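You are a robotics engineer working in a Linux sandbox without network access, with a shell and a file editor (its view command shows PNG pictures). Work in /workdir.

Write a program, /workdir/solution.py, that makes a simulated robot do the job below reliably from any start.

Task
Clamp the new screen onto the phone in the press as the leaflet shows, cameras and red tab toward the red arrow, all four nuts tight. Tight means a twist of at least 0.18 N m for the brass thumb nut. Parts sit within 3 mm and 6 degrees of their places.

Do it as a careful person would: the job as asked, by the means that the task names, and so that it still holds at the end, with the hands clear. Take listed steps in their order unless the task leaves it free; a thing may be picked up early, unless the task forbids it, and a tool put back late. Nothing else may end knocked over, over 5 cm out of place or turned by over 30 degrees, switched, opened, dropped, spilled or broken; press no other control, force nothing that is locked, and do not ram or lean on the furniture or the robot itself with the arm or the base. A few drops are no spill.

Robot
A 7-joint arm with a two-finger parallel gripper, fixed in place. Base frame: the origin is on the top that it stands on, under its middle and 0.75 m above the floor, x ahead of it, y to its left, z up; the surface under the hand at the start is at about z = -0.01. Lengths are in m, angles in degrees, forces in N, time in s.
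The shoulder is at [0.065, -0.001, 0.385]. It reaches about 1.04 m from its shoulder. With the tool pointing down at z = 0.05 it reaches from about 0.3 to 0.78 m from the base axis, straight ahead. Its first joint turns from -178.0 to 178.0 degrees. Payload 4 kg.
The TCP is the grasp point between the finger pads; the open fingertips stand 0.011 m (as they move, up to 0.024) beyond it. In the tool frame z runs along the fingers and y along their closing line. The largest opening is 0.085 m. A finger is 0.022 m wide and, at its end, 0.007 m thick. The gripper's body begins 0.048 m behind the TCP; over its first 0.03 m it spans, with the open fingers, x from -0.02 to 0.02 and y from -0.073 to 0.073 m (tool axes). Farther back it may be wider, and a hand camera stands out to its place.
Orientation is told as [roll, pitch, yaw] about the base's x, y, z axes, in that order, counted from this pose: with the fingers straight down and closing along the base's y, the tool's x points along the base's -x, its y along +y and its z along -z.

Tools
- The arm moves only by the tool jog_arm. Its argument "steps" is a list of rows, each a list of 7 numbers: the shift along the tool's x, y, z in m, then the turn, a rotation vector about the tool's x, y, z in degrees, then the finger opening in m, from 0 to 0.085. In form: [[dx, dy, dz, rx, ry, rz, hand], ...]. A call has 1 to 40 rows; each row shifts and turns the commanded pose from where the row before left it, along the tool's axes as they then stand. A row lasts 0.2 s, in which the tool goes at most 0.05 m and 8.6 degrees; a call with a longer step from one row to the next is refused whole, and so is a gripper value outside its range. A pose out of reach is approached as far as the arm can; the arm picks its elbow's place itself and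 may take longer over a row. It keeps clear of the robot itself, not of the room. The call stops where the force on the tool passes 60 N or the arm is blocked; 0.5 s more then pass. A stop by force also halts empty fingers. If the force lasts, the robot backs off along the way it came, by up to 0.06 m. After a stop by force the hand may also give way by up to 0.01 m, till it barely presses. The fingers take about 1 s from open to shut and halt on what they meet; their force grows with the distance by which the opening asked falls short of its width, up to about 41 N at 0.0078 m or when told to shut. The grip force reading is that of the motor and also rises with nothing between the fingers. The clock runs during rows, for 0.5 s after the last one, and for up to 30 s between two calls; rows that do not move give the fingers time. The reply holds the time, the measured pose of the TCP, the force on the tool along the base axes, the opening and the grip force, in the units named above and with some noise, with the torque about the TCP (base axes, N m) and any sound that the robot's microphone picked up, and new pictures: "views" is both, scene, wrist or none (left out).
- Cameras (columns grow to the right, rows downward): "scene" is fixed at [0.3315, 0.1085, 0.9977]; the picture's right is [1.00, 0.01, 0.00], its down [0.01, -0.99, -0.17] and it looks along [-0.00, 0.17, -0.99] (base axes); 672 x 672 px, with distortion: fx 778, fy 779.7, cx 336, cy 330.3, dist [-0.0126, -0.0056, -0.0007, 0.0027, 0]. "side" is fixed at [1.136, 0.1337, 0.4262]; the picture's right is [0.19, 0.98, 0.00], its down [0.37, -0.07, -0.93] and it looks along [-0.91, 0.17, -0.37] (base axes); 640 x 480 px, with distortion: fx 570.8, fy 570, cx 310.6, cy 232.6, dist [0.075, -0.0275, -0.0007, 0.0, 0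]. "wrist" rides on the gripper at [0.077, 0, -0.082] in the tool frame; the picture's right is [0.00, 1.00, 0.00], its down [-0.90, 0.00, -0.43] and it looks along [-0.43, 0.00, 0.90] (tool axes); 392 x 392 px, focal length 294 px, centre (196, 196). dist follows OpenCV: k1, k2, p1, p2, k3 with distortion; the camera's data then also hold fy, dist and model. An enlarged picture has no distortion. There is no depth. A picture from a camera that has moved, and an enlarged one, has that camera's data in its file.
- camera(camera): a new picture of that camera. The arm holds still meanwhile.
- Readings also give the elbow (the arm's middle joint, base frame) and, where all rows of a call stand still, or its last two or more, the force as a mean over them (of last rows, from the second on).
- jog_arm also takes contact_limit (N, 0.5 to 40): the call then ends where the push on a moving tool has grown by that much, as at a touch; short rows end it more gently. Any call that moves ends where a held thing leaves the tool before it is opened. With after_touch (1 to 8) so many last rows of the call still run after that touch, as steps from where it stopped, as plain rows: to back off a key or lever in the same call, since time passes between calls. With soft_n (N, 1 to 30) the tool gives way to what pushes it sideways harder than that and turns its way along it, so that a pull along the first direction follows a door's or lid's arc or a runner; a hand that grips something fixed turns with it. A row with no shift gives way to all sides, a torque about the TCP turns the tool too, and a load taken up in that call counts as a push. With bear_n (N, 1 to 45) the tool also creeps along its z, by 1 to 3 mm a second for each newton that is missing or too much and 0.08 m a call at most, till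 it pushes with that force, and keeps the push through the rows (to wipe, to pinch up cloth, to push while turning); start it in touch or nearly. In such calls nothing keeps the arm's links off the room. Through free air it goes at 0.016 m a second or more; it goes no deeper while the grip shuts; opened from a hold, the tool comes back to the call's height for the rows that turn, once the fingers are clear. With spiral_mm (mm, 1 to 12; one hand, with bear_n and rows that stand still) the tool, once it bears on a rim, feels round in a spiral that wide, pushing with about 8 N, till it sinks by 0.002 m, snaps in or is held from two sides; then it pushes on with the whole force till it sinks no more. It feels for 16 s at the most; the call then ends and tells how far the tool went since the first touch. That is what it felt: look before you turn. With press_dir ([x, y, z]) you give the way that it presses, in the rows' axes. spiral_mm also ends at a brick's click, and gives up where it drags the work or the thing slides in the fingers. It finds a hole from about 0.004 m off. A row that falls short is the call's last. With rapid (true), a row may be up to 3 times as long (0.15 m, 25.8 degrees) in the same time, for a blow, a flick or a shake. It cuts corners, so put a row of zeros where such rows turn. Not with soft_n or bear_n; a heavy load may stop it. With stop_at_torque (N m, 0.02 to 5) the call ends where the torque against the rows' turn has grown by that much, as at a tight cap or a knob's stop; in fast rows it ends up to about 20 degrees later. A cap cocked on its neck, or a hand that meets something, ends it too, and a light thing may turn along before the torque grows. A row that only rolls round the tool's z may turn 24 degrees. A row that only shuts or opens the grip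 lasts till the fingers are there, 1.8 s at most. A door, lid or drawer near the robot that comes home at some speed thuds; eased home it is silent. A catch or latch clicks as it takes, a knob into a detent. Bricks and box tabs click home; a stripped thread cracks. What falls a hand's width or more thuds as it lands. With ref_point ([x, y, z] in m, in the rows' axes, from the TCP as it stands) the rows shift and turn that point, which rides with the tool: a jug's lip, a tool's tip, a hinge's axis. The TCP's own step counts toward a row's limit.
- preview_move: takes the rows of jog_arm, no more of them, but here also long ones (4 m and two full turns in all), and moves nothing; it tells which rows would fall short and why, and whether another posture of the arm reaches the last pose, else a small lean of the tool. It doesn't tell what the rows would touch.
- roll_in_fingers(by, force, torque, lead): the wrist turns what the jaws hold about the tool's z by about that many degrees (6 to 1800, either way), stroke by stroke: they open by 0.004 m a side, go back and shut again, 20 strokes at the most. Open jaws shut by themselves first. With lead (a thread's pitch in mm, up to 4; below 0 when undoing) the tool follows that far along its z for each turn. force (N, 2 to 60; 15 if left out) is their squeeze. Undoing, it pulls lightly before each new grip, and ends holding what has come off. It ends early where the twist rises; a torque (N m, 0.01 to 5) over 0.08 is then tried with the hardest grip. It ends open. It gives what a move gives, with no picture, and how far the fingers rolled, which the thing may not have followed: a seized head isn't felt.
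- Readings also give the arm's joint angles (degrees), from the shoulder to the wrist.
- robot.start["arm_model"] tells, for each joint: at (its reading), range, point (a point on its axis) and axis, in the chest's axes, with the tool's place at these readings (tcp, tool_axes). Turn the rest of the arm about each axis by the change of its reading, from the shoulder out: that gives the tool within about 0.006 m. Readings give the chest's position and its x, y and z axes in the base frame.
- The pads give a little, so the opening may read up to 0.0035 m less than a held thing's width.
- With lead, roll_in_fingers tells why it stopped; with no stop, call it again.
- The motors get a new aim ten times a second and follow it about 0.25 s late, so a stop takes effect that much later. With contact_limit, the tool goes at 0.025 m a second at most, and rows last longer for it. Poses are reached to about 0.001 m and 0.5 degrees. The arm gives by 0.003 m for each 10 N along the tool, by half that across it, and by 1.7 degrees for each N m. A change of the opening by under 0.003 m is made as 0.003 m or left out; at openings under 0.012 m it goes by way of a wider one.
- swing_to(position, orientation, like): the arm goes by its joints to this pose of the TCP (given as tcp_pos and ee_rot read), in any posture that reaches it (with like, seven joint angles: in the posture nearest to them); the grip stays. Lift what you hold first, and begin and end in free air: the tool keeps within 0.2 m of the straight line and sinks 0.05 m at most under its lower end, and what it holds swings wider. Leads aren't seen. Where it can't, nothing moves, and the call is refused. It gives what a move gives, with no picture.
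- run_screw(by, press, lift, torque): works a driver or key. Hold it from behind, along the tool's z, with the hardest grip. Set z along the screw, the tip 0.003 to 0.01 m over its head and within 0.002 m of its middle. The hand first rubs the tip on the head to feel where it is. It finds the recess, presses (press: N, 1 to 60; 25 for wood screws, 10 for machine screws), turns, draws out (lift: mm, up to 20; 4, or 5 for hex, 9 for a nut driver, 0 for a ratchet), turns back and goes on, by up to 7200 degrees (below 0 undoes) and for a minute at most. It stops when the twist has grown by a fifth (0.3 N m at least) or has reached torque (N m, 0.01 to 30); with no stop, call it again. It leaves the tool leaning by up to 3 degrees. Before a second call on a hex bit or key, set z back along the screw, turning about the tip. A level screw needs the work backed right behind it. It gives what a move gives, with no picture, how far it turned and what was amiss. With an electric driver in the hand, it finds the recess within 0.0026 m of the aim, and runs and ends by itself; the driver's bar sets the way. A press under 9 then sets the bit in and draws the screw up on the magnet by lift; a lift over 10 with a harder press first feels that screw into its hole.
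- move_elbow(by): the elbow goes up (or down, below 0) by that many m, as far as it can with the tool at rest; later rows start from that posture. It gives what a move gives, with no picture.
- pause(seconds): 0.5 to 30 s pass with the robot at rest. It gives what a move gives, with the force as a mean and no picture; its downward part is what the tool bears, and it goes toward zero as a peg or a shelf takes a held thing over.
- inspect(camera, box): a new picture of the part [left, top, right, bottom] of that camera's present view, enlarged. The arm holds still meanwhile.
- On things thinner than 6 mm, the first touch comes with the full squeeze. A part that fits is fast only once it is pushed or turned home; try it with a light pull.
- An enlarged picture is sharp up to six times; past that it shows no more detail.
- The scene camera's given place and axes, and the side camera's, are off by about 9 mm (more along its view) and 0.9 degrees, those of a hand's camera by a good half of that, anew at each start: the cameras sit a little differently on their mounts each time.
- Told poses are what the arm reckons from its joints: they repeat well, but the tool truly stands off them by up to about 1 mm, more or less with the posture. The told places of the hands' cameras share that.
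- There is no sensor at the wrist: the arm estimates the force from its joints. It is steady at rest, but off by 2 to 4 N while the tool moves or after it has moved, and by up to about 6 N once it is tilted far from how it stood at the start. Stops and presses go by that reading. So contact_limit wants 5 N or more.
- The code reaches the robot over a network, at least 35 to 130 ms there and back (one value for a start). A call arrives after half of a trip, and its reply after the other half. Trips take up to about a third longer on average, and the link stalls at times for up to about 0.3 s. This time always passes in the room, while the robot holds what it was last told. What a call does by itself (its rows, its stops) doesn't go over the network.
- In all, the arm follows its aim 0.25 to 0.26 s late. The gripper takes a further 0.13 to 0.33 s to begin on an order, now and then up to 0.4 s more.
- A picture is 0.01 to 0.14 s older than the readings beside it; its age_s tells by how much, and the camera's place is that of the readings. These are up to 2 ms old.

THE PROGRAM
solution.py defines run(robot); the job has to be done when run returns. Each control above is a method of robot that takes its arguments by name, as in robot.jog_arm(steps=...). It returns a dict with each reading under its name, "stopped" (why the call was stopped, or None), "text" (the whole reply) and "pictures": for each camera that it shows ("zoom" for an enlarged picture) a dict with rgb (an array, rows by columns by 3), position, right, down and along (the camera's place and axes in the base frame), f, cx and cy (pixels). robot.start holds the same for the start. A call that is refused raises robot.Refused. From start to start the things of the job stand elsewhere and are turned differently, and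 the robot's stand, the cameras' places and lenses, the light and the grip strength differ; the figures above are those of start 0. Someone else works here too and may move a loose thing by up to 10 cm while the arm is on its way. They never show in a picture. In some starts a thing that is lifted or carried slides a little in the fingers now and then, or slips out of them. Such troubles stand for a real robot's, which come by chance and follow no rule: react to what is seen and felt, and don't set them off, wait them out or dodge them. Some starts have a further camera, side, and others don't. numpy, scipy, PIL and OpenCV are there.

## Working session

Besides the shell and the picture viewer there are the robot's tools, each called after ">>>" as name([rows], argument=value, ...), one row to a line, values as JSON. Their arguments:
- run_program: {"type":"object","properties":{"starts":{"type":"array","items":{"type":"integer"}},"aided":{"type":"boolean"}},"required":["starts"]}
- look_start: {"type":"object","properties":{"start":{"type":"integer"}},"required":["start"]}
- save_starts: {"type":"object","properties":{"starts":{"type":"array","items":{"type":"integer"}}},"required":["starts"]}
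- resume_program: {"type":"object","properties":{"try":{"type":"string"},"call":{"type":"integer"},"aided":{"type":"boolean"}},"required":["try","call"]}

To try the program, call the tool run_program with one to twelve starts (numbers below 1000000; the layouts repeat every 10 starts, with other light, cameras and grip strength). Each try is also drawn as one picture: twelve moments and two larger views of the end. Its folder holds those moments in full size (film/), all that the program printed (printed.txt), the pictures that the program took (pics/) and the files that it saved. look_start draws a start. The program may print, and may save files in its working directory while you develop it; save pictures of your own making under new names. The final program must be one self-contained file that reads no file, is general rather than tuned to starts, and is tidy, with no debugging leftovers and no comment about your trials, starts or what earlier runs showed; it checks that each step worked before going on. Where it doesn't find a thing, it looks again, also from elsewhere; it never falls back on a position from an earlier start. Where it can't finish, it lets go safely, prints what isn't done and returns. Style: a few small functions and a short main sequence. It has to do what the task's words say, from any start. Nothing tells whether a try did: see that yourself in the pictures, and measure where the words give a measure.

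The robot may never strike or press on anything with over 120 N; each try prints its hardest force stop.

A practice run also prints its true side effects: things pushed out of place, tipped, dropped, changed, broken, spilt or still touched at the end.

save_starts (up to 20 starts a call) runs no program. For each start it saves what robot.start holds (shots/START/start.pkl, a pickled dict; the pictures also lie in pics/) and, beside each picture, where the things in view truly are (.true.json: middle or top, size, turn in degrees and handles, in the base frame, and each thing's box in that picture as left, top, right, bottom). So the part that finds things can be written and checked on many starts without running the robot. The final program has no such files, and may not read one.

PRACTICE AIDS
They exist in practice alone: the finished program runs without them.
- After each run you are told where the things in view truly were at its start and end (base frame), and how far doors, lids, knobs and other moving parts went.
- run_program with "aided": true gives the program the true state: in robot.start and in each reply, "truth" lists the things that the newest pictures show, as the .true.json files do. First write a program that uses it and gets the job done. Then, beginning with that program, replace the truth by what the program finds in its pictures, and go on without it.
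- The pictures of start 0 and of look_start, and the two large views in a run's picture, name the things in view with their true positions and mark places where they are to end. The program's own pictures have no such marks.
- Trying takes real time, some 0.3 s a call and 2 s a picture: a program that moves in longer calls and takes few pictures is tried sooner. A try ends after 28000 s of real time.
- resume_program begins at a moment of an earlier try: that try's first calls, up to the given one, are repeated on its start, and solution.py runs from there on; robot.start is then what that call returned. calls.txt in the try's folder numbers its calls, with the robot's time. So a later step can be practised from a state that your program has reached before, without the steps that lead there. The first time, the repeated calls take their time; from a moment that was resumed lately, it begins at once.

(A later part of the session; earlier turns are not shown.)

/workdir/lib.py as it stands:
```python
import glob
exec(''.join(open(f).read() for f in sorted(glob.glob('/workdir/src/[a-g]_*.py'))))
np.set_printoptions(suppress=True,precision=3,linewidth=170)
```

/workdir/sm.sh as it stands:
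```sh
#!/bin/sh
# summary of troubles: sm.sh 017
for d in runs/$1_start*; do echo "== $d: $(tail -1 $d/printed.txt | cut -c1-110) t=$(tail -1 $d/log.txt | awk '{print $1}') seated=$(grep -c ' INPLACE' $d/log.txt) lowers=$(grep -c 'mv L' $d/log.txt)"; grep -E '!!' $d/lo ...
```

>>> run_program(starts=[60,61,62,63,64,65,66,67,68,69])

```text
start 60: the program ran to its end; ended at 1401 s after 423 calls; force stops 0; side effects: none; picture: runs/048_start60/film.png
truly, at the start (base frame, m): black rubber cushion middle [0.134, 0.414, 0.003], turned -1.0 degrees; screenless phone middle [0.132, 0.322, 0.004], turned -1.0 degrees; new screen middle [0.13, 0.234, 0.002], turned -1.0 degrees; orange silicone pad middle [0.58, 0.198, 0.003], turned 9.0 degrees; pressure plate middle [0.566, 0.285, 0.005], turned 9.0 degrees; red clamp bar middle [0.554, 0.364, 0.005], turned 9.0 degrees; red clamp bar middle [0.545, 0.417, 0.005], turned 9.0 degrees; brass thumb nut middle [0.263, 0.461, -0.002], turned 42.0 degrees; brass thumb nut middle [0.419, 0.463, -0.002], turned -123.0 degrees; brass thumb nut middle [0.359, 0.181, -0.002], turned -174.0 degrees; brass thumb nut middle [0.318, 0.24, -0.002], turned -26.0 degrees; screen press leaflet middle [0.328, 0.619, 0.123], turned 2.0 degrees; grey phone mat middle [0.132, 0.324, -0.005], turned -1.0 degrees; grey press parts mat middle [0.563, 0.301, -0.005], turned 9.0 degrees
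truly, at the end (base frame, m): black rubber cushion middle [0.345, 0.35, 0.008], turned 0.0 degrees; screenless phone middle [0.345, 0.35, 0.014], turned 0.0 degrees; new screen middle [0.345, 0.35, 0.018], turned 0.0 degrees; orange silicone pad middle [0.345, 0.35, 0.023], turned 0.0 degrees; pressure plate middle [0.345, 0.35, 0.031], turned 0.0 degrees; red clamp bar middle [0.384, 0.351, 0.041], turned 90.0 degrees; red clamp bar middle [0.306, 0.35, 0.041], turned 90.0 degrees; brass thumb nut middle [0.383, 0.302, 0.054], turned -161.0 degrees; brass thumb nut middle [0.383, 0.398, 0.054], turned -135.0 degrees; brass thumb nut middle [0.307, 0.302, 0.054], turned -5.0 degrees; brass thumb nut middle [0.307, 0.398, 0.054], turned -135.0 degrees; screen press leaflet middle [0.328, 0.619, 0.123], turned 2.0 degrees; grey press parts mat middle [0.563, 0.301, -0.005], turned 9.0 degrees; grey phone mat middle [0.132, 0.324, -0.005], turned -1.0 degrees; return label middle [0.75, 0.434, 0.043], turned 0.0 degrees; wall charger middle [0.747, 0.342, 0.001], turned 0.0 degrees
truly, parts that move: teal mailer left inner wall turns from 90 (shut) to 0 (open) degrees: 0 at the start, 0 to 0 on the way, 0 at the end
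The screen is clamped and all four nuts are tight.

start 61: the program ran to its end; ended at 1344 s after 394 calls; force stops 0; side effects: none; picture: runs/048_start61/film.png
truly, at the start (base frame, m): black rubber cushion middle [0.317, -0.09, 0.013], turned -39.0 degrees; screenless phone middle [0.259, -0.161, 0.014], turned -39.0 degrees; new screen middle [0.203, -0.229, 0.012], turned -39.0 degrees; orange silicone pad middle [0.48, -0.536, 0.013], turned -40.0 degrees; pressure plate middle [0.537, -0.469, 0.015], turned -40.0 degrees; red clamp bar middle [0.588, -0.408, 0.015], turned -40.0 degrees; red clamp bar middle [0.623, -0.366, 0.015], turned -40.0 degrees; brass thumb nut middle [0.33, -0.383, 0.008], turned 164.0 degrees; brass thumb nut middle [0.262, -0.35, 0.008], turned 159.0 degrees; brass thumb nut middle [0.462, -0.157, 0.008], turned 95.0 degrees; brass thumb nut middle [0.544, -0.242, 0.008], turned 113.0 degrees
truly, at the end (base frame, m): black rubber cushion middle [0.421, -0.279, 0.018], turned -45.0 degrees; screenless phone middle [0.421, -0.279, 0.024], turned -45.0 degrees; new screen middle [0.421, -0.279, 0.028], turned -45.0 degrees; orange silicone pad middle [0.421, -0.279, 0.033], turned -45.0 degrees; pressure plate middle [0.421, -0.279, 0.041], turned -45.0 degrees; red clamp bar middle [0.447, -0.307, 0.051], turned 45.0 degrees; red clamp bar middle [0.393, -0.253, 0.051], turned 44.0 degrees; brass thumb nut middle [0.414, -0.34, 0.064], turned -49.0 degrees; brass thumb nut middle [0.36, -0.286, 0.064], turned -39.0 degrees; brass thumb nut middle [0.428, -0.219, 0.064], turned -44.0 degrees; brass thumb nut middle [0.481, -0.272, 0.064], turned 10.0 degrees; screen press leaflet middle [0.607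, -0.099, 0.133], turned -41.0 degrees; grey press parts mat middle [0.547, -0.457, 0.005], turned -40.0 degrees; grey phone mat middle [0.26, -0.16, 0.005], turned -39.0 degrees; return label middle [0.766, -0.506, 0.053], turned -45.0 degrees; wall charger middle [0.699, -0.569, 0.011], turned -45.0 degrees
truly, parts that move: teal mailer left inner wall turns from 90 (shut) to 0 (open) degrees: 0 at the start, 0 to 0 on the way, 0 at the end
The screen is clamped and all four nuts are tight.

start 62: the program ran to its end; ended at 1414 s after 405 calls; force stops 0; side effects: none; picture: runs/048_start62/film.png
truly, at the start (base frame, m): black rubber cushion middle [0.158, 0.39, 0.003], turned 1.0 degrees; screenless phone middle [0.159, 0.298, 0.004], turned 1.0 degrees; new screen middle [0.161, 0.21, 0.002], turned 1.0 degrees; orange silicone pad middle [0.582, 0.208, 0.003], turned 9.0 degrees; pressure plate middle [0.568, 0.295, 0.005], turned 9.0 degrees; red clamp bar middle [0.556, 0.374, 0.005], turned 9.0 degrees; red clamp bar middle [0.548, 0.427, 0.005], turned 9.0 degrees; brass thumb nut middle [0.172, 0.506, -0.002], turned 42.0 degrees; brass thumb nut middle [0.304, 0.225, -0.002], turned -69.0 degrees; brass thumb nut middle [0.436, 0.253, -0.002], turned 76.0 degrees; brass thumb nut middle [0.356, 0.205, -0.002], turned -60.0 degrees; screen press leaflet middle [0.433, 0.589, 0.123], turned 0.0 degrees; grey press parts mat middle [0.566, 0.311, -0.005], turned 9.0 degrees; grey phone mat middle [0.159, 0.3, -0.005], turned 1.0 degrees
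truly, at the end (base frame, m): black rubber cushion middle [0.344, 0.35, 0.008], turned 0.0 degrees; screenless phone middle [0.345, 0.35, 0.014], turned 0.0 degrees; new screen middle [0.345, 0.35, 0.018], turned 0.0 degrees; orange silicone pad middle [0.345, 0.35, 0.023], turned 0.0 degrees; pressure plate middle [0.345, 0.35, 0.031], turned 0.0 degrees; red clamp bar middle [0.382, 0.351, 0.041], turned 90.0 degrees; red clamp bar middle [0.306, 0.35, 0.041], turned 90.0 degrees; brass thumb nut middle [0.383, 0.302, 0.054], turned -135.0 degrees; brass thumb nut middle [0.383, 0.398, 0.054], turned -169.0 degrees; brass thumb nut middle [0.307, 0.302, 0.054], turned -136.0 degrees; brass thumb nut middle [0.307, 0.398, 0.054], turned -127.0 degrees; screen press leaflet middle [0.433, 0.589, 0.123], turned 0.0 degrees; grey phone mat middle [0.159, 0.3, -0.005], turned 1.0 degrees; grey press parts mat middle [0.566, 0.311, -0.005], turned 9.0 degrees; return label middle [0.75, 0.434, 0.043], turned 0.0 degrees; wall charger middle [0.747, 0.342, 0.001], turned 0.0 degrees
truly, parts that move: teal mailer left inner wall turns from 90 (shut) to 0 (open) degrees: 0 at the start, 0 to 0 on the way, 0 at the end
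The screen is clamped and all four nuts are tight.

start 63: the program ran to its end; ended at 1366 s after 388 calls; force stops 0; side effects: none; picture: runs/048_start63/film.png
truly, at the start (base frame, m): black rubber cushion middle [0.301, -0.111, 0.013], turned -40.0 degrees; screenless phone middle [0.242, -0.181, 0.014], turned -40.0 degrees; new screen middle [0.185, -0.248, 0.012], turned -40.0 degrees; orange silicone pad middle [0.473, -0.494, 0.013], turned -48.0 degrees; pressure plate middle [0.538, -0.434, 0.015], turned -48.0 degrees; red clamp bar middle [0.597, -0.38, 0.015], turned -48.0 degrees; red clamp bar middle [0.637, -0.344, 0.015], turned -48.0 degrees; brass thumb nut middle [0.286, -0.311, 0.008], turned 119.0 degrees; brass thumb nut middle [0.534, -0.219, 0.008], turned -75.0 degrees; brass thumb nut middle [0.354, -0.374, 0.008], turned 108.0 degrees; brass thumb nut middle [0.267, -0.382, 0.008], turned -99.0 degrees; grey press parts mat middle [0.549, -0.424, 0.005], turned -48.0 degrees; screen press leaflet middle [0.578, -0.066, 0.133], turned -43.0 degrees; grey phone mat middle [0.243, -0.179, 0.005], turned -40.0 degrees; return label middle [0.766, -0.506, 0.053], turned -45.0 degrees; wall charger middle [0.699, -0.569, 0.011], turned -45.0 degrees
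truly, at the end (base frame, m): black rubber cushion middle [0.421, -0.279, 0.018], turned -45.0 degrees; screenless phone middle [0.421, -0.279, 0.024], turned -45.0 degrees; new screen middle [0.421, -0.279, 0.028], turned -45.0 degrees; orange silicone pad middle [0.421, -0.279, 0.033], turned -45.0 degrees; pressure plate middle [0.421, -0.279, 0.041], turned -45.0 degrees; red clamp bar middle [0.447, -0.307, 0.051], turned 45.0 degrees; red clamp bar middle [0.394, -0.254, 0.051], turned 45.0 degrees; brass thumb nut middle [0.36, -0.286, 0.064], turned -78.0 degrees; brass thumb nut middle [0.481, -0.272, 0.064], turned -164.0 degrees; brass thumb nut middle [0.428, -0.219, 0.064], turned -25.0 degrees; brass thumb nut middle [0.414, -0.34, 0.064], turned 63.0 degrees; grey press parts mat middle [0.549, -0.424, 0.005], turned -48.0 degrees; screen press leaflet middle [0.578, -0.066, 0.133], turned -43.0 degrees; grey phone mat middle [0.243, -0.179, 0.005], turned -40.0 degrees; return label middle [0.766, -0.506, 0.053], turned -45.0 degrees; wall charger middle [0.699, -0.569, 0.011], turned -45.0 degrees
The screen is clamped and all four nuts are tight.

start 64: the program ran to its end; ended at 1378 s after 397 calls; force stops 0; side effects: none; picture: runs/048_start64/film.png
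truly, at the start (base frame, m): black rubber cushion middle [0.158, 0.389, 0.003], turned 2.0 degrees; screenless phone middle [0.161, 0.297, 0.004], turned 2.0 degrees; new screen middle [0.165, 0.209, 0.002], turned 2.0 degrees; orange silicone pad middle [0.536, 0.217, 0.003], turned -17.0 degrees; pressure plate middle [0.562, 0.301, 0.005], turned -17.0 degrees; red clamp bar middle [0.585, 0.378, 0.005], turned -17.0 degrees; red clamp bar middle [0.6, 0.429, 0.005], turned -17.0 degrees; brass thumb nut middle [0.391, 0.193, -0.002], turned 78.0 degrees; brass thumb nut middle [0.382, 0.474, -0.002], turned -124.0 degrees; brass thumb nut middle [0.222, 0.475, -0.002], turned -60.0 degrees; brass thumb nut middle [0.285, 0.174, -0.002], turned -36.0 degrees; grey press parts mat middle [0.566, 0.316, -0.005], turned -17.0 degrees; sleeved phone middle [0.748, 0.228, -0.001], turned 90.0 degrees; wall charger middle [0.747, 0.342, 0.001], turned 0.0 degrees
truly, at the end (base frame, m): black rubber cushion middle [0.345, 0.35, 0.008], turned 0.0 degrees; screenless phone middle [0.345, 0.35, 0.014], turned 0.0 degrees; new screen middle [0.345, 0.35, 0.018], turned 0.0 degrees; orange silicone pad middle [0.345, 0.35, 0.023], turned 0.0 degrees; pressure plate middle [0.345, 0.35, 0.031], turned 0.0 degrees; red clamp bar middle [0.384, 0.351, 0.041], turned 90.0 degrees; red clamp bar middle [0.307, 0.35, 0.041], turned 90.0 degrees; brass thumb nut middle [0.383, 0.302, 0.054], turned -106.0 degrees; brass thumb nut middle [0.383, 0.398, 0.054], turned -132.0 degrees; brass thumb nut middle [0.307, 0.398, 0.054], turned -117.0 degrees; brass thumb nut middle [0.307, 0.302, 0.054], turned 140.0 degrees; screen press leaflet middle [0.386, 0.62, 0.123],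 turned -2.0 degrees; grey phone mat middle [0.161, 0.299, -0.005], turned 2.0 degrees; grey press parts mat middle [0.566, 0.316, -0.005], turned -17.0 degrees; return label middle [0.75, 0.434, 0.043], turned 0.0 degrees; wall charger middle [0.747, 0.342, 0.001], turned 0.0 degrees
The screen is clamped and all four nuts are tight.

start 65: the program ran to its end; ended at 1356 s after 392 calls; force stops 0; side effects: none; picture: runs/048_start65/film.png
truly, at the start (base frame, m): black rubber cushion middle [0.307, -0.118, 0.013], turned -43.0 degrees; screenless phone middle [0.244, -0.185, 0.014], turned -43.0 degrees; new screen middle [0.183, -0.249, 0.012], turned -43.0 degrees; orange silicone pad middle [0.479, -0.504, 0.013], turned -38.0 degrees; pressure plate middle [0.532, -0.434, 0.015], turned -38.0 degrees; red clamp bar middle [0.581, -0.371, 0.015], turned -38.0 degrees; red clamp bar middle [0.614, -0.328, 0.015], turned -38.0 degrees; brass thumb nut middle [0.414, -0.107, 0.008], turned -4.0 degrees; brass thumb nut middle [0.313, -0.364, 0.008], turned -16.0 degrees; brass thumb nut middle [0.364, -0.423, 0.008], turned -12.0 degrees; brass thumb nut middle [0.234, -0.363, 0.008], turned 137.0 degrees; screen press leaflet middle [0.623, -0.11, 0.133], turned -45.0 degrees; grey press parts mat middle [0.542, -0.422, 0.005], turned -38.0 degrees; grey phone mat middle [0.245, -0.183, 0.005], turned -43.0 degrees
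truly, at the end (base frame, m): black rubber cushion middle [0.421, -0.279, 0.018], turned -45.0 degrees; screenless phone middle [0.421, -0.279, 0.024], turned -45.0 degrees; new screen middle [0.421, -0.279, 0.028], turned -45.0 degrees; orange silicone pad middle [0.421, -0.279, 0.033], turned -45.0 degrees; pressure plate middle [0.421, -0.279, 0.041], turned -45.0 degrees; red clamp bar middle [0.447, -0.307, 0.051], turned 45.0 degrees; red clamp bar middle [0.393, -0.253, 0.051], turned 45.0 degrees; brass thumb nut middle [0.414, -0.34, 0.064], turned 177.0 degrees; brass thumb nut middle [0.428, -0.219, 0.064], turned -166.0 degrees; brass thumb nut middle [0.481, -0.272, 0.064], turned -117.0 degrees; brass thumb nut middle [0.36, -0.286, 0.064], turned -54.0 degrees; grey press parts mat middle [0.542, -0.422, 0.005], turned -38.0 degrees; screen press leaflet middle [0.623, -0.11, 0.133], turned -45.0 degrees; grey phone mat middle [0.245, -0.183, 0.005], turned -43.0 degrees; return label middle [0.766, -0.506, 0.053], turned -45.0 degrees; wall charger middle [0.699, -0.569, 0.011], turned -45.0 degrees
The screen is clamped and all four nuts are tight.

start 66: the program ran to its end; ended at 1429 s after 427 calls; force stops 0; side effects: none; picture: runs/048_start66/film.png
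truly, at the start (base frame, m): black rubber cushion middle [0.12, 0.431, 0.003], turned 9.0 degrees; screenless phone middle [0.134, 0.34, 0.004], turned 9.0 degrees; new screen middle [0.147, 0.253, 0.002], turned 9.0 degrees; orange silicone pad middle [0.566, 0.229, 0.003], turned 8.0 degrees; pressure plate middle [0.554, 0.317, 0.005], turned 8.0 degrees; red clamp bar middle [0.543, 0.396, 0.005], turned 8.0 degrees; red clamp bar middle [0.535, 0.449, 0.005], turned 8.0 degrees; brass thumb nut middle [0.301, 0.151, -0.002], turned 125.0 degrees; brass thumb nut middle [0.411, 0.457, -0.002], turned -74.0 degrees; brass thumb nut middle [0.326, 0.222, -0.002], turned -63.0 degrees; brass thumb nut middle [0.419, 0.199, -0.002], turned 46.0 degrees; grey press parts mat middle [0.552, 0.332, -0.005], turned 8.0 degrees
truly, at the end (base frame, m): black rubber cushion middle [0.345, 0.35, 0.008], turned 0.0 degrees; screenless phone middle [0.345, 0.35, 0.014], turned 0.0 degrees; new screen middle [0.345, 0.35, 0.018], turned 0.0 degrees; orange silicone pad middle [0.345, 0.35, 0.023], turned 0.0 degrees; pressure plate middle [0.345, 0.35, 0.031], turned 0.0 degrees; red clamp bar middle [0.383, 0.35, 0.041], turned 90.0 degrees; red clamp bar middle [0.307, 0.35, 0.041], turned 91.0 degrees; brass thumb nut middle [0.383, 0.302, 0.054], turned -50.0 degrees; brass thumb nut middle [0.383, 0.398, 0.054], turned -97.0 degrees; brass thumb nut middle [0.307, 0.398, 0.054], turned -136.0 degrees; brass thumb nut middle [0.307, 0.302, 0.054], turned -148.0 degrees; screen press leaflet middle [0.332, 0.615, 0.123], turned -2.0 degrees; grey press parts mat middle [0.552, 0.332, -0.005], turned 8.0 degrees; grey phone mat middle [0.133, 0.342, -0.005], turned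 9.0 degrees; return label middle [0.75, 0.434, 0.043], turned 0.0 degrees; wall charger middle [0.747, 0.342, 0.001], turned 0.0 degrees
The screen is clamped and all four nuts are tight.

start 67: the program ran to its end; ended at 1148 s after 412 calls; force stops 0; side effects: none; picture: runs/048_start67/film.png
truly, at the start (base frame, m): black rubber cushion middle [0.151, 0.435, 0.003], turned -19.0 degrees; screenless phone middle [0.122, 0.348, 0.004], turned -19.0 degrees; new screen middle [0.094, 0.264, 0.002], turned -19.0 degrees; orange silicone pad middle [0.533, 0.204, 0.003], turned -5.0 degrees; pressure plate middle [0.541, 0.292, 0.005], turned -5.0 degrees; red clamp bar middle [0.548, 0.372, 0.005], turned -5.0 degrees; red clamp bar middle [0.553, 0.425, 0.005], turned -5.0 degrees; brass thumb nut middle [0.406, 0.22, -0.002], turned -87.0 degrees; brass thumb nut middle [0.288, 0.234, -0.002], turned 153.0 degrees; brass thumb nut middle [0.412, 0.151, -0.002], turned -64.0 degrees; brass thumb nut middle [0.349, 0.148, -0.002], turned 5.0 degrees; grey press parts mat middle [0.542, 0.308, -0.005], turned -5.0 degrees; sleeved phone middle [0.748, 0.228, -0.001], turned 90.0 degrees; wall charger middle [0.747, 0.342, 0.001], turned 0.0 degrees
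truly, at the end (base frame, m): black rubber cushion middle [0.345, 0.351, 0.009], turned 0.0 degrees; screenless phone middle [0.345, 0.35, 0.014], turned 0.0 degrees; new screen middle [0.345, 0.35, 0.019], turned 0.0 degrees; orange silicone pad middle [0.345, 0.35, 0.024], turned 0.0 degrees; pressure plate middle [0.345, 0.35, 0.032], turned 0.0 degrees; red clamp bar middle [0.383, 0.35, 0.042], turned 90.0 degrees; red clamp bar middle [0.549, 0.392, 0.002], turned -6.0 degrees; brass thumb nut middle [0.406, 0.22, -0.002], turned -87.0 degrees; brass thumb nut middle [0.288, 0.234, -0.002], turned 153.0 degrees; brass thumb nut middle [0.412, 0.151, -0.002], turned -64.0 degrees; brass thumb nut middle [0.349, 0.148, -0.002], turned 5.0 degrees; grey phone mat middle [0.123, 0.35, -0.005], turned -19.0 degrees; screen press leaflet middle [0.347, 0.619, 0.123], turned -1.0 degrees
truly, parts that move: teal mailer left inner wall turns from 90 (shut) to 0 (open) degrees: 0 at the start, 0 to 0 on the way, 0 at the end
Stopped because no loose clamp bar was found. Not done: bars, nuts, tightening.

start 68: the program ran to its end; ended at 1383 s after 409 calls; force stops 0; side effects: none; picture: runs/048_start68/film.png
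truly, at the start (base frame, m): black rubber cushion middle [0.277, -0.107, 0.013], turned -48.0 degrees; screenless phone middle [0.209, -0.169, 0.014], turned -48.0 degrees; new screen middle [0.144, -0.228, 0.012], turned -48.0 degrees; orange silicone pad middle [0.464, -0.519, 0.013], turned -41.0 degrees; pressure plate middle [0.523, -0.453, 0.015], turned -41.0 degrees; red clamp bar middle [0.576, -0.393, 0.015], turned -41.0 degrees; red clamp bar middle [0.611, -0.353, 0.015], turned -41.0 degrees; brass thumb nut middle [0.281, -0.308, 0.008], turned -128.0 degrees; brass thumb nut middle [0.423, -0.121, 0.008], turned 112.0 degrees; brass thumb nut middle [0.484, -0.203, 0.008], turned 64.0 degrees; brass thumb nut middle [0.34, -0.383, 0.008], turned -3.0 degrees; grey phone mat middle [0.211, -0.167, 0.005], turned -48.0 degrees; grey press parts mat middle [0.533, -0.441, 0.005], turned -41.0 degrees
truly, at the end (base frame, m): black rubber cushion middle [0.421, -0.279, 0.017], turned -45.0 degrees; screenless phone middle [0.421, -0.279, 0.023], turned -45.0 degrees; new screen middle [0.421, -0.279, 0.028], turned -45.0 degrees; orange silicone pad middle [0.421, -0.279, 0.033], turned -45.0 degrees; pressure plate middle [0.421, -0.28, 0.041], turned -45.0 degrees; red clamp bar middle [0.447, -0.307, 0.051], turned -135.0 degrees; red clamp bar middle [0.395, -0.252, 0.051], turned 45.0 degrees; brass thumb nut middle [0.36, -0.286, 0.064], turned 64.0 degrees; brass thumb nut middle [0.414, -0.34, 0.064], turned -99.0 degrees; brass thumb nut middle [0.481, -0.272, 0.064], turned -53.0 degrees; brass thumb nut middle [0.428, -0.219, 0.064], turned 103.0 degrees; grey press parts mat middle [0.533, -0.441, 0.005], turned -41.0 degrees; screen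 press leaflet middle [0.578, -0.062, 0.133], turned -46.0 degrees; grey phone mat middle [0.211, -0.167, 0.005], turned -48.0 degrees; return label middle [0.766, -0.506, 0.053], turned -45.0 degrees; wall charger middle [0.699, -0.569, 0.011], turned -45.0 degrees
truly, parts that move: teal mailer left inner wall turns from 90 (shut) to 0 (open) degrees: 0 at the start, 0 to 0 on the way, 0 at the end
The screen is clamped and all four nuts are tight.

start 69: the program ran to its end; ended at 1372 s after 406 calls; force stops 0; side effects: none; picture: runs/048_start69/film.png
truly, at the start (base frame, m): black rubber cushion middle [0.319, -0.068, 0.013], turned -32.0 degrees; screenless phone middle [0.27, -0.146, 0.014], turned -32.0 degrees; new screen middle [0.224, -0.221, 0.012], turned -32.0 degrees; orange silicone pad middle [0.439, -0.5, 0.013], turned -60.0 degrees; pressure plate middle [0.515, -0.457, 0.015], turned -60.0 degrees; red clamp bar middle [0.584, -0.417, 0.015], turned -60.0 degrees; red clamp bar middle [0.631, -0.39, 0.015], turned -60.0 degrees; brass thumb nut middle [0.473, -0.184, 0.008], turned 97.0 degrees; brass thumb nut middle [0.305, -0.314, 0.008], turned 154.0 degrees; brass thumb nut middle [0.354, -0.34, 0.008], turned 27.0 degrees; brass thumb nut middle [0.33, -0.411, 0.008], turned -62.0 degrees; grey phone mat middle [0.271, -0.144, 0.005], turned -32.0 degrees; screen press leaflet middle [0.642, -0.131, 0.133], turned -47.0 degrees; grey press parts mat middle [0.529, -0.449, 0.005], turned -60.0 degrees
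truly, at the end (base frame, m): black rubber cushion middle [0.421, -0.279, 0.018], turned -45.0 degrees; screenless phone middle [0.421, -0.279, 0.024], turned -45.0 degrees; new screen middle [0.421, -0.28, 0.028], turned -45.0 degrees; orange silicone pad middle [0.421, -0.279, 0.033], turned -45.0 degrees; pressure plate middle [0.421, -0.279, 0.041], turned -45.0 degrees; red clamp bar middle [0.448, -0.307, 0.051], turned 45.0 degrees; red clamp bar middle [0.394, -0.252, 0.051], turned 45.0 degrees; brass thumb nut middle [0.414, -0.34, 0.064], turned -116.0 degrees; brass thumb nut middle [0.428, -0.219, 0.064], turned -39.0 degrees; brass thumb nut middle [0.481, -0.272, 0.064], turned 9.0 degrees; brass thumb nut middle [0.36, -0.286, 0.064], turned 105.0 degrees; screen press leaflet middle [0.642, -0.131, 0.133], turned -47.0 degrees; grey press parts mat middle [0.529, -0.449, 0.005], turned -60.0 degrees; grey phone mat middle [0.271, -0.144, 0.005], turned -32.0 degrees; return label middle [0.766, -0.506, 0.053], turned -45.0 degrees; wall charger middle [0.699, -0.569, 0.011], turned -45.0 degrees
The screen is clamped and all four nuts are tight.
```

```bash
cd /workdir && ./sm.sh 048 12; grep -v "no reach" runs/048_start67/log.txt | awk '$1>262 && $1<420' | cut -c1-190 | head -120
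```

```text
== runs/048_start60: The screen is clamped and all four nuts are tight. t=1400.6 seated=15 lowers=49
 118.6 !! ASIDE
 118.6 !! the new screen could not be taken by its middle
== runs/048_start61: The screen is clamped and all four nuts are tight. t=1344.1 seated=15 lowers=47
== runs/048_start62: The screen is clamped and all four nuts are tight. t=1412.9 seated=15 lowers=47
== runs/048_start63: The screen is clamped and all four nuts are tight. t=1365.1 seated=15 lowers=47
== runs/048_start64: The screen is clamped and all four nuts are tight. t=1377.7 seated=15 lowers=48
== runs/048_start65: The screen is clamped and all four nuts are tight. t=1355.4 seated=15 lowers=47
== runs/048_start66: The screen is clamped and all four nuts are tight. t=1428.4 seated=15 lowers=49
 87.9 !! stopped in row 4: the held thing left the tool; the commanded pose is now the measured one
 879.6 !! stopped in row 5: the held thing left the tool; the commanded pose is now the measured one
== runs/048_start67: Stopped because no loose clamp bar was found. Not done: bars, nuts, tightening. t=1147.9 seated=6 lowers=16
 127.6 !! ASIDE
 127.6 !! the new screen could not be taken by its middle
 280.9 !! stopped in row 4: the held thing left the tool; the commanded pose is now the measured one
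 285.4 !! the clamp bar is out of reach
 318.6 !! the clamp bar is out of reach
 386.1 !! the clamp bar is not where it was seen
 427.4 !! the arm fell short of a pose
 463.7 !! the arm fell short of a pose
 695.9 !! the clamp bar is not where it was seen
== runs/048_start68: The screen is clamped and all four nuts are tight. t=1382.9 seated=15 lowers=47
== runs/048_start69: The screen is clamped and all four nuts are tight. t=1371.1 seated=15 lowers=49
 262.5    grip 0.027999999999999997 0.0281 0.1
 263.9    mv   (383.1,349.4,119.5 y90.07 t0.08) True [ 0.1 -0.  -0.1] [-0.1  0.2  0.1] [ 44  44  -4 100   5  35  38] [1.5 1.7 1.7] 0.0281 
 264.9    mv   (383.1,349.4,119.5 y90.05 t0.00) True [ 0.1 -0.1  0.6] [-0.1 -0.   0.1] [ 44  44  -4 100   5  35  38] [1.5 1.7 1.1] 0.0281 
 264.9   fit 70 (383.8,348.7,45.5 y90.01 t0.00) d [-0.6 -0.7 -1. ] [-0.  -0.   0.1] share 0.89
 264.9 INPLACE clamp bar [-0.6 -0.7 -1. ] [0.  0.  0.1]
 268.7    mv   (536.1,319.2,295.8 y-0.07 t12.00) True [ 0.4 -0.3 -0.1] [0.1 0.  0. ] [ 52  35  24  81  -9  55 -28] [ 0.  -1.  -0.4] 0.0281 
 268.7   fit 71 (553.8,424.8,9.9 y174.66 t0.00) d [-0.6 -0.9  0.4] [-0.  -0.   0.7] share 0.92
 268.7   fit 93 (553.0,425.1,7.4 y174.59 t0.00) d [ 0.8 -0.2 -2.6] [-0.  -0.  -0.1] share 0.95
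 268.7 FOUND clamp bar (553.0,425.1,7.4 y174.59 t0.00)
 273.1    mv   (553.0,425.1,119.5 y-5.41 t0.00) True [-0.4 -0.2  0.5] [-0.  -0.2 -0.1] [ 47  63  18  55 -18  63 -36] [0. 0. 1.] 0.0281 
 274.5    mv   (553.0,425.1,53.9 y-5.41 t0.00) True [ 0.2 -0.2 -0.8] [-0.  -0.2 -0.1] [ 47  68  17  56 -19  57 -35] [-0.4  1.1  2.1] 0.0281 
 274.5   fit 94 (552.5,424.3,8.7 y174.43 t0.00) d [ 0.4  0.8 -0.8] [-0.  -0.  -0.2] share 0.93
 275.8    mv   (552.5,424.3,37.1 y-5.57 t0.00) True [-0.4 -0.5  0.3] [-0.  -0.3 -0.3] [ 47  70  16  56 -19  56 -35] [0.6 0.7 1.7] 0.0281 
 277.4    mv L (552.5,424.3,17.6 y-5.57 t0.00) True [-0.7 -0.3  0.3] [-0.2 -0.   0.1] [ 47  72  16  55 -19  54 -36] [0.2 1.4 1.2] 0.0281 
 278.2    mv   (552.5,424.3,18.1 y-5.57 t0.00) True [-0.6 -0.3  0.4] [-0.2  0.1  0.1] [ 47  72  16  55 -19  54 -36] [0.2 1.2 1. ] 0.0281 
 279.4    grip 0 0.018 28.8
 279.4 PICKED clamp bar (552.6,424.7,8.3 y174.30 t0.22) hold [ 0.6 -0.   9.4] [  0.  -0. 180.]
 280.9    mv   (552.4,424.5,95.9 y-5.61 t0.07) False [ 0.1 -0.5 -0.5] [-0.1  0.1  0.1] [ 48  65  18  56 -19  61 -36] [0.8 1.  0.7] 0.0 stopped in row 4: the held thing left the tool; the com
 280.9 !! carry_in stopped in row 4: the held thing left the tool; the commanded pose is now the measured one
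 282.3    grip 0.01 0.0101 0.1
 283.3    mv   (552.4,424.6,119.5 y-5.64 t0.11) True [-0.2  0.1 -0.1] [-0.1  0.   0.1] [ 48  63  19  56 -18  63 -36] [-0.2  0.6  0.5] 0.0101 
 283.3 !! NOT IN PLACE clamp bar False
 285.4    mv   (523.2,424.5,295.8 y-0.07 t12.00) True [-0.5 -0.1 -0.8] [-0.1  0.1 -0.1] [ 58  43  24  66  -9  64 -38] [0.4 0.6 1. ] 0.0101 
 285.4   fit 115 (550.6,394.5,37.2 y173.20 t15.88) d [-3.4 -0.9 11.7] [  4.5 -15.2  -0.1] share 0.72
 285.4   fit 117 (559.5,394.2,45.2 y173.69 t6.99) d [ 0.4  0.6 -4.5] [ 1.9  6.3 -0.3] share 0.74
 285.4   fit 118 (551.3,394.7,40.4 y172.93 t18.33) d [-0.7 -1.1  1.9] [ 4.7 -4.7 -0.8] share 0.74
 285.4   fit 119 (558.0,394.4,46.0 y174.41 t3.62) d [ 0.2 -1.5  7.5] [3.  2.  0.4] share 0.73
 285.4   fit 121 (551.3,394.7,40.5 y172.91 t18.38) d [-0.2  0.9  2.3] [ 5.5 -4.6  2.1] share 0.74
 285.4   fit 125 (551.9,394.9,43.8 y172.68 t20.39) d [-1.6  0.7 -6.4] [5.9 6.3 1.3] share 0.77
 285.4   fit 126 (551.9,394.9,43.8 y172.70 t20.42) d [-2.2  0.7 -7. ] [ 4.8  6.2 -1.4] share 0.77
 285.4   fit 128 (550.5,394.5,37.0 y173.22 t15.71) d [-3.8 -0.9 11.5] [  4.1 -15.2  -3.1] share 0.72
 285.4   fit 129 (551.0,394.6,38.8 y173.05 t17.30) d [ 1.2 -1.  13.2] [ 4.7 -3.6 -0.7] share 0.74
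 285.4   fit 130 (553.0,395.2,50.3 y172.56 t23.62) d [ -4.5   2.3 -12.2] [5.5 2.9 1.4] share 0.75
 285.4   fit 132 (557.5,394.7,48.7 y174.75 t5.96) d [ 0.4  0.3 -4. ] [ 1.3 -7.2  0.9] share 0.74
 285.4   fit 134 (559.5,394.2,45.3 y173.65 t7.22) d [ 0.8  0.2 -4.1] [2.3 6.  2.6] share 0.74
 285.4   fit 136 (546.9,395.0,40.2 y175.20 t12.10) d [ 1.4  3.8 12.4] [-16.3   8.4  -1.2] share 0.72
 285.4   fit 139 (549.2,393.6,7.3 y174.63 t24.09) d [ 2.  -3.6 -6.1] [-1.2  3.7 -0.9] share 0.76
 285.4   fit 140 (557.6,394.5,47.9 y174.64 t5.31) d [ 0.4  0.8 -2.6] [22.3  4.3  1.8] share 0.72
 285.4   fit 141 (550.7,394.5,37.8 y173.18 t15.65) d [-2.   0.1  0.3] [ 24.8 -14.6  -7. ] share 0.72
 285.4   fit 142 (557.5,394.7,48.7 y174.75 t5.93) d [-0.1  0.6 -3.6] [ 1.5 -7.2 -2.1] share 0.73
 285.4   fit 145 (557.6,394.7,47.9 y174.69 t12.89) d [1.6 2.9 7.9] [-13.1   4.9  -0.8] share 0.74
 285.4   fit 147 (549.4,393.0,5.6 y174.24 t14.30) d [ 1.6  2.2 -4.6] [10.7  0.3  0.4] share 0.72
 285.4   fit 148 (549.2,393.6,7.2 y174.62 t24.02) d [ 1.6 -3.6 -6.1] [-1.2  2.4 -3.6] share 0.76
 285.4   fit 149 (549.3,393.0,6.0 y174.26 t14.61) d [ 1.3  1.9 -4.4] [10.4  1.8 -2.2] share 0.72
 285.4   fit 150 (557.3,395.1,51.1 y174.99 t16.80) d [ 0.9  0.5 -0.8] [-10.3   8.   -1.8] share 0.74
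 285.4   fit 158 (557.7,394.6,47.3 y174.62 t12.16) d [1.  3.  7.3] [-13.5   3.3  -3.5] share 0.73
 285.4   fit 163 (549.4,392.8,3.1 y174.50 t14.90) d [ 0.6 -4.2  4.9] [10.3  2.2  1.4] share 0.74
 285.4   fit 167 (550.9,394.8,47.4 y174.35 t0.00) d [1.  0.2 3.6] [0.  0.  1.7] share 0.63
 285.4   fit 168 (549.3,395.8,33.1 y173.41 t36.74) d [ -1.   -1.6 -10.8] [30.3  8.7 -2.5] share 0.76
 285.4 FOUND clamp bar (549.3,395.8,33.1 y173.41 t36.74)
 285.4 !! pick_up the clamp bar is out of reach
 285.4 !! carry_in the clamp bar is out of reach
 285.4 !! NOT IN PLACE clamp bar False
 318.6    mv   (493.6,424.6,295.8 y-0.07 t12.00) True [-0.  -0.3 -0.4] [-0.1  0.1 -0.1] [ 61  40  24  71  -8  61 -40] [ 1.6 -0.1  0.3] 0.0281 
 318.6   fit 194 (553.1,394.0,44.2 y174.94 t10.52) d [1.6 0.4 5.7] [4.5 9.5 0.6] share 0.74
 318.6   fit 196 (547.4,394.6,44.5 y173.39 t14.60) d [-0.7  0.5 -1.2] [ 5.6 -0.5 -0.5] share 0.77
 318.6   fit 197 (547.4,394.6,43.9 y173.44 t17.19) d [-1.6  1.5  5.1] [-13.7 -12.5   3.6] share 0.74
 318.6   fit 198 (547.1,394.4,42.4 y173.61 t11.75) d [-1.4 -2.1  3.4] [ 24.  -11.4  -3. ] share 0.74
 318.6   fit 199 (550.0,392.7,4.5 y174.06 t23.89) d [-0.4 -4.8 -7.6] [-1.4 -3.2  1.6] share 0.77
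 318.6   fit 202 (550.1,392.3,5.2 y174.10 t15.18) d [-0.6  2.1 -6. ] [10.3 -3.7 -1.2] share 0.74
 318.6   fit 206 (552.8,394.2,45.7 y175.09 t15.45) d [2.9 2.1 6.8] [-13.9  10.6  -2.2] share 0.74
 318.6   fit 209 (547.2,394.5,42.7 y173.53 t13.05) d [-2.5  0.5  4.2] [  5.  -12.    0.1] share 0.77
 318.6   fit 212 (547.4,394.6,44.6 y173.39 t14.53) d [-0.   1.1 -0.9] [ 6.1 -0.3  2.4] share 0.77
 318.6   fit 213 (553.1,394.0,44.3 y174.96 t10.68) d [ 1.1 -0.   5.8] [ 5.   9.4 -2.4] share 0.74
 318.6   fit 214 (553.1,393.9,44.0 y174.85 t9.27) d [ 2.5 -2.9  4.9] [23.5  8.8  3. ] share 0.72
 318.6   fit 215 (552.7,394.2,46.6 y175.16 t12.91) d [ 0.4 -0.2  1.2] [ 5.7 -1.3 -1.7] share 0.73
 318.6   fit 219 (547.0,394.4,41.6 y173.60 t12.16) d [-1.3 -1.5 16.1] [  4.9 -11.1   0.2] share 0.75
 318.6   fit 220 (547.4,394.6,44.3 y173.42 t17.44) d [-2.2  0.9  4.9] [-13.9 -13.7   0.8] share 0.75
 318.6   fit 224 (547.1,394.5,42.0 y173.56 t15.39) d [-2.3  6.3 15.2] [-14.7 -11.1   3.1] share 0.75
 318.6   fit 226 (547.0,394.4,42.1 y173.62 t11.40) d [-1.9 -2.8  3.7] [ 23.9 -10.4  -5.8] share 0.74
 318.6   fit 228 (552.9,394.2,45.4 y175.04 t14.99) d [2.3 3.5 5.8] [-14.    9.4  -5. ] share 0.74
 318.6   fit 229 (550.2,392.7,5.0 y174.02 t23.52) d [-1.  -3.2 -7.9] [-2.  -5.3 -0.8] share 0.77
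 318.6   fit 231 (547.2,394.5,42.9 y173.52 t13.12) d [-1.9  1.2  4.3] [  5.3 -12.    3.1] share 0.77
 318.6   fit 232 (548.9,392.2,2.7 y174.43 t14.50) d [-0.3 -2.2  3.5] [10.7  2.   1.2] share 0.75
 318.6   fit 235 (547.2,394.5,43.2 y173.49 t13.51) d [ 3.2 -1.5 10.3] [ 5.2  0.5 -0.5] share 0.77
 318.6   fit 237 (556.3,393.7,45.9 y173.56 t9.36) d [ -2.4   0.7 -10.5] [2.1 3.8 2.5] share 0.71
 318.6   fit 242 (556.3,393.7,45.9 y173.55 t9.44) d [ -3.1   0.4 -10.7] [ 1.7  3.7 -0.4] share 0.71
 318.6   fit 244 (553.1,394.0,44.2 y174.94 t10.46) d [ 2.2 -1.3  5.6] [4.4 9.5 3.6] share 0.73
 318.6   fit 245 (549.9,392.7,4.3 y174.09 t24.14) d [ 0.3 -4.5 -7.2] [-0.9 -1.3  4.1] share 0.77
 318.6   fit 247 (547.1,394.5,42.4 y173.54 t15.77) d [-2.9  5.7 14.9] [-14.8 -12.3   0.4] share 0.75
 318.6   fit 250 (546.5,394.4,45.2 y174.33 t0.00) d [0.9 0.2 0.7] [ 0.  -0.   0.9] share 0.63
 318.6   fit 251 (546.0,396.0,36.8 y173.89 t36.49) d [-0.3 -2.  -7.8] [30.4  7.4 -2.3] share 0.76
 318.6 FOUND clamp bar (546.0,396.0,36.8 y173.89 t36.49)
 318.6 !! pick_up the clamp bar is out of reach
 318.6 !! carry_in the clamp bar is out of reach
 318.6 !! NOT IN PLACE clamp bar False
 350.8    mv   (464.5,424.9,295.8 y-0.07 t12.00) True [-0.1  0.   0.1] [-0.1  0.1 -0.1] [ 64  38  24  76  -7  59 -43] [ 0.  -0.1  1.1] 0.0281 
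 350.8   fit 285 (543.3,394.9,45.4 y173.74 t9.40) d [-1.6 -0.3  6.9] [ 5.  -8.   0.2] share 0.72
 350.8   fit 286 (549.1,394.0,41.0 y175.21 t15.26) d [ 2.6 -0.   2.5] [ 4.1 14.7  0.7] share 0.76
 350.8   fit 287 (548.9,394.1,41.9 y175.26 t16.12) d [-0.4 -0.1  3.1] [4.2 2.5 1.2] share 0.78
 350.8   fit 288 (543.5,395.1,47.6 y173.61 t15.38) d [-0.7  4.5  9.7] [-13.1  -9.4   2.8] share 0.76
 350.8   fit 289 (545.0,395.8,64.1 y174.46 t12.72) d [ 0.8  0.7 -0.4] [-12.5   2.3   0.8] share 0.72
 350.8   fit 292 (549.0,394.1,41.3 y175.21 t17.40) d [3.7 2.2 3.8] [-15.8  14.6  -3.1] share 0.74
 350.8   fit 294 (549.8,393.0,6.5 y174.14 t23.44) d [-1.1 -2.7 -4.5] [-1.7 -2.2  1.2] share 0.77
 350.8   fit 297 (543.6,395.1,48.8 y173.52 t12.77) d [-0.1 -0.4 -4.3] [ 7.1  2.4 -0.6] share 0.76
 350.8   fit 299 (543.3,394.8,45.7 y173.76 t8.57) d [-0.7 -2.   5.2] [23.1 -8.2 -2.1] share 0.73
 350.8   fit 301 (547.6,394.6,48.8 y175.59 t20.94) d [  4.4   2.4 -14.2] [ 5.5 -5.7 -1. ] share 0.76
 350.8   fit 303 (549.1,394.0,41.1 y175.21 t15.30) d [2.  0.9 2.6] [ 4.4 14.7 -2.2] share 0.77
 350.8   fit 305 (548.9,394.1,41.9 y175.27 t16.05) d [0.9 0.8 3.4] [ 4.7  2.4 -1.7] share 0.78
 350.8   fit 306 (543.6,395.1,48.9 y173.50 t12.64) d [-1.3  1.  -3.9] [7.4 2.5 2.4] share 0.76
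 350.8   fit 307 (543.5,395.2,48.3 y173.57 t15.98) d [-1.4  3.1  9.2] [-12.9 -10.8   0.1] share 0.77
 350.8   fit 309 (543.3,394.8,45.3 y173.79 t8.20) d [-1.3 -3.5  6. ] [23.1 -7.1 -4.9] share 0.73
 350.8   fit 310 (545.2,396.3,65.1 y174.32 t21.93) d [-0.3  1.7  2.5] [-3.1  1.1 -0. ] share 0.71
 350.8   fit 311 (552.6,394.0,46.4 y173.71 t9.01) d [-0.8  0.7 -4.4] [3.1 4.4 2.6] share 0.72
 350.8   fit 312 (552.6,393.8,44.6 y173.80 t7.22) d [-0.5 -2.8  5.5] [23.3 -6.2 -4.7] share 0.72
 350.8   fit 314 (552.6,393.9,44.5 y173.79 t11.11) d [-0.4  2.2  5.5] [-16.5  -7.6  -1. ] share 0.72
 350.8   fit 316 (549.2,392.4,3.9 y174.30 t14.18) d [ 0.4 -3.4  3.4] [10.8  0.1  0.4] share 0.77
 350.8   fit 317 (544.9,395.9,63.9 y174.51 t13.01) d [-1.5  0.7  0.6] [-12.6  -9.8  -0.5] share 0.71
 350.8   fit 319 (547.5,394.7,49.3 y175.55 t21.33) d [  5.    1.5 -14.3] [ 4.5 -5.2  1.7] share 0.76
 350.8   fit 321 (544.9,395.9,64.4 y174.42 t12.77) d [  4.    2.7 -22.1] [-12.4 -23.1  -2. ] share 0.72
 350.8   fit 323 (549.9,392.6,8.2 y173.93 t17.11) d [-1.3  0.  -4.6] [ 9.1 -6.  -2.2] share 0.74
 350.8   fit 325 (545.0,395.8,64.1 y174.46 t12.74) d [ 0.1  1.3 -0.4] [-12.5   2.6  -2.2] share 0.73
 350.8   fit 328 (549.8,393.0,6.8 y174.13 t23.55) d [-1.7 -3.8 -5.6] [-1.7 -3.8 -1.4] share 0.77
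 350.8   fit 329 (543.3,394.9,45.6 y173.72 t9.53) d [-0.8  1.   7. ] [ 5.2 -8.   3.1] share 0.74
 350.8   fit 330 (545.2,396.3,65.1 y174.31 t21.96) d [0.9 0.1 1.4] [-3.  -0.2 -2.8] share 0.71
 350.8   fit 331 (549.8,393.0,6.3 y174.18 t23.57) d [-0.4 -1.7 -3.4] [-1.5 -0.9  4. ] share 0.77
 350.8   fit 332 (543.5,395.0,46.9 y173.65 t10.74) d [ 3.5 -0.3  6.7] [ 5.6  3.8 -0.5] share 0.75
 350.8   fit 333 (549.1,392.4,3.7 y174.32 t13.97) d [-0.1 -2.6  4.5] [11.1  1.4 -2.3] share 0.76
 350.8   fit 334 (552.5,393.8,43.8 y173.83 t7.46) d [-0.  -1.4  5.3] [ 3.3 -6.7  3.1] share 0.73
 350.8   fit 335 (545.2,396.3,65.0 y174.32 t21.99) d [0.5 1.2 3.6] [-3.1  2.4  2.7] share 0.71
```

View /workdir/runs/048_start67/film.png

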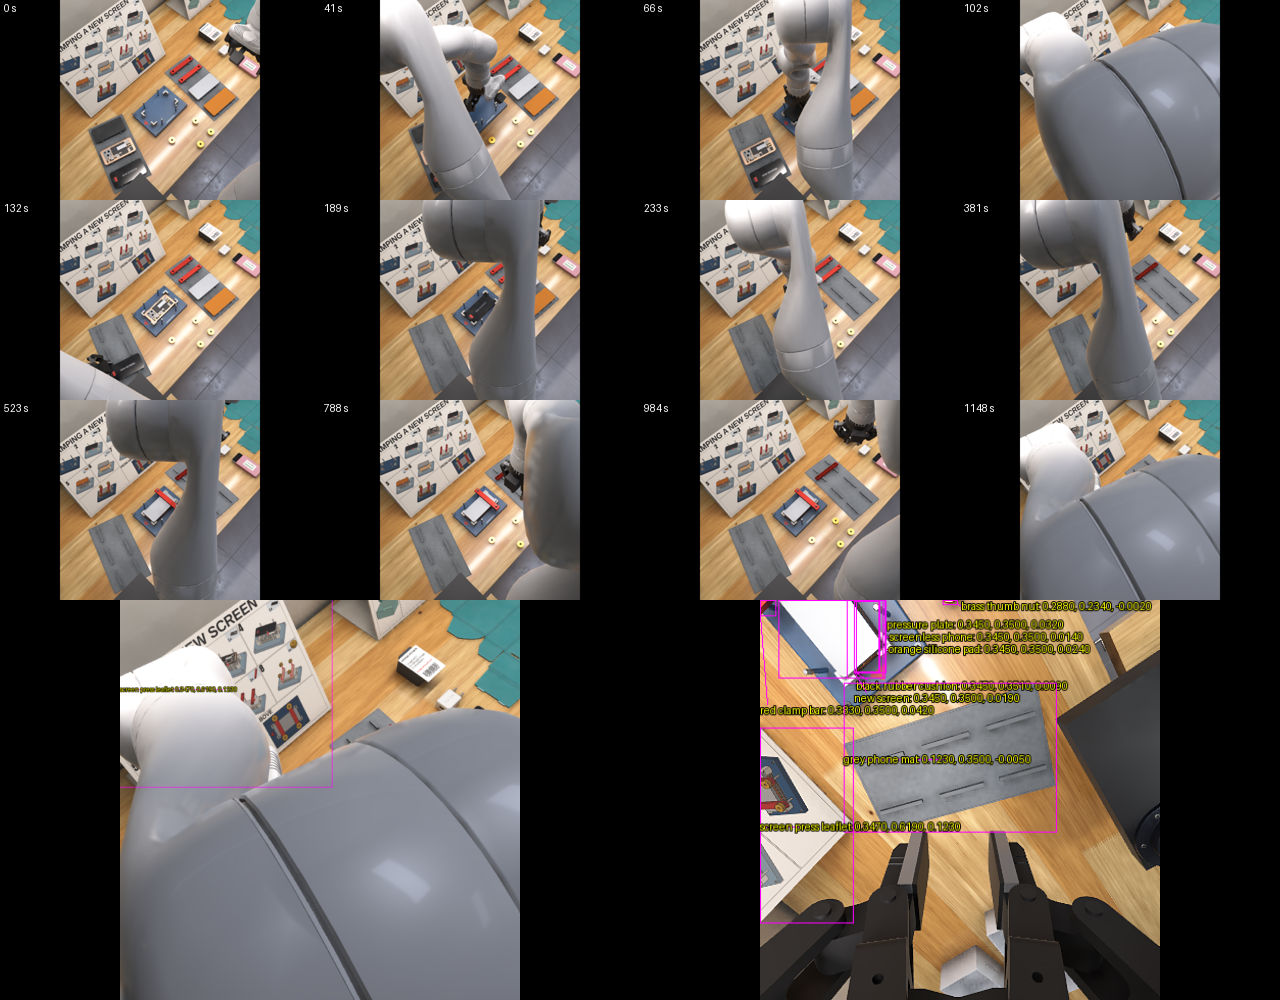

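```bash
cd /workdir && cat fits.py; ls runs/048_start67/pics | wc -l; python3 fits.py 048_start67 168 167 139 94
```

```text
import sys,pickle
from lib import *
from dev import grid
class V2(View):
    def __init__(s,d): s.pose=d['pose'];s.told=d['told'];s.lens=d['lens'];s.rgb=np.float32(d['rgb'])
def loadfits(run): return {d['n']:d for d in pickle.load(open(f'runs/{run}/fits.pkl','rb'))}
def overlay(d,pose=None,Z=1):
    v=V2(d);im=cv2.resize(d['rgb'],None,fx=Z,fy=Z,interpolation=cv2.INTER_CUBIC)
    for P,c in ((d['guess'],(255,255,0)),(d['fit'] if pose is None else pose,(0,255,0))):
        for q in v.project(carry(P,d['edges'][::2,:3])): cv2.circle(im,tuple(np.int32(((q+.5)*Z-.5)*8)),6,c,-1,shift=3)
    cv2.putText(im,str(d['n']),(4,16),0,.6,(255,0,255),2)
    return im
if __name__=='__main__':
    F=loadfits(sys.argv[1]);ns=list(map(int,sys.argv[2:]))
    grid([overlay(F[n]) for n in ns],min(4,len(ns)),'v/a.png')
210
```

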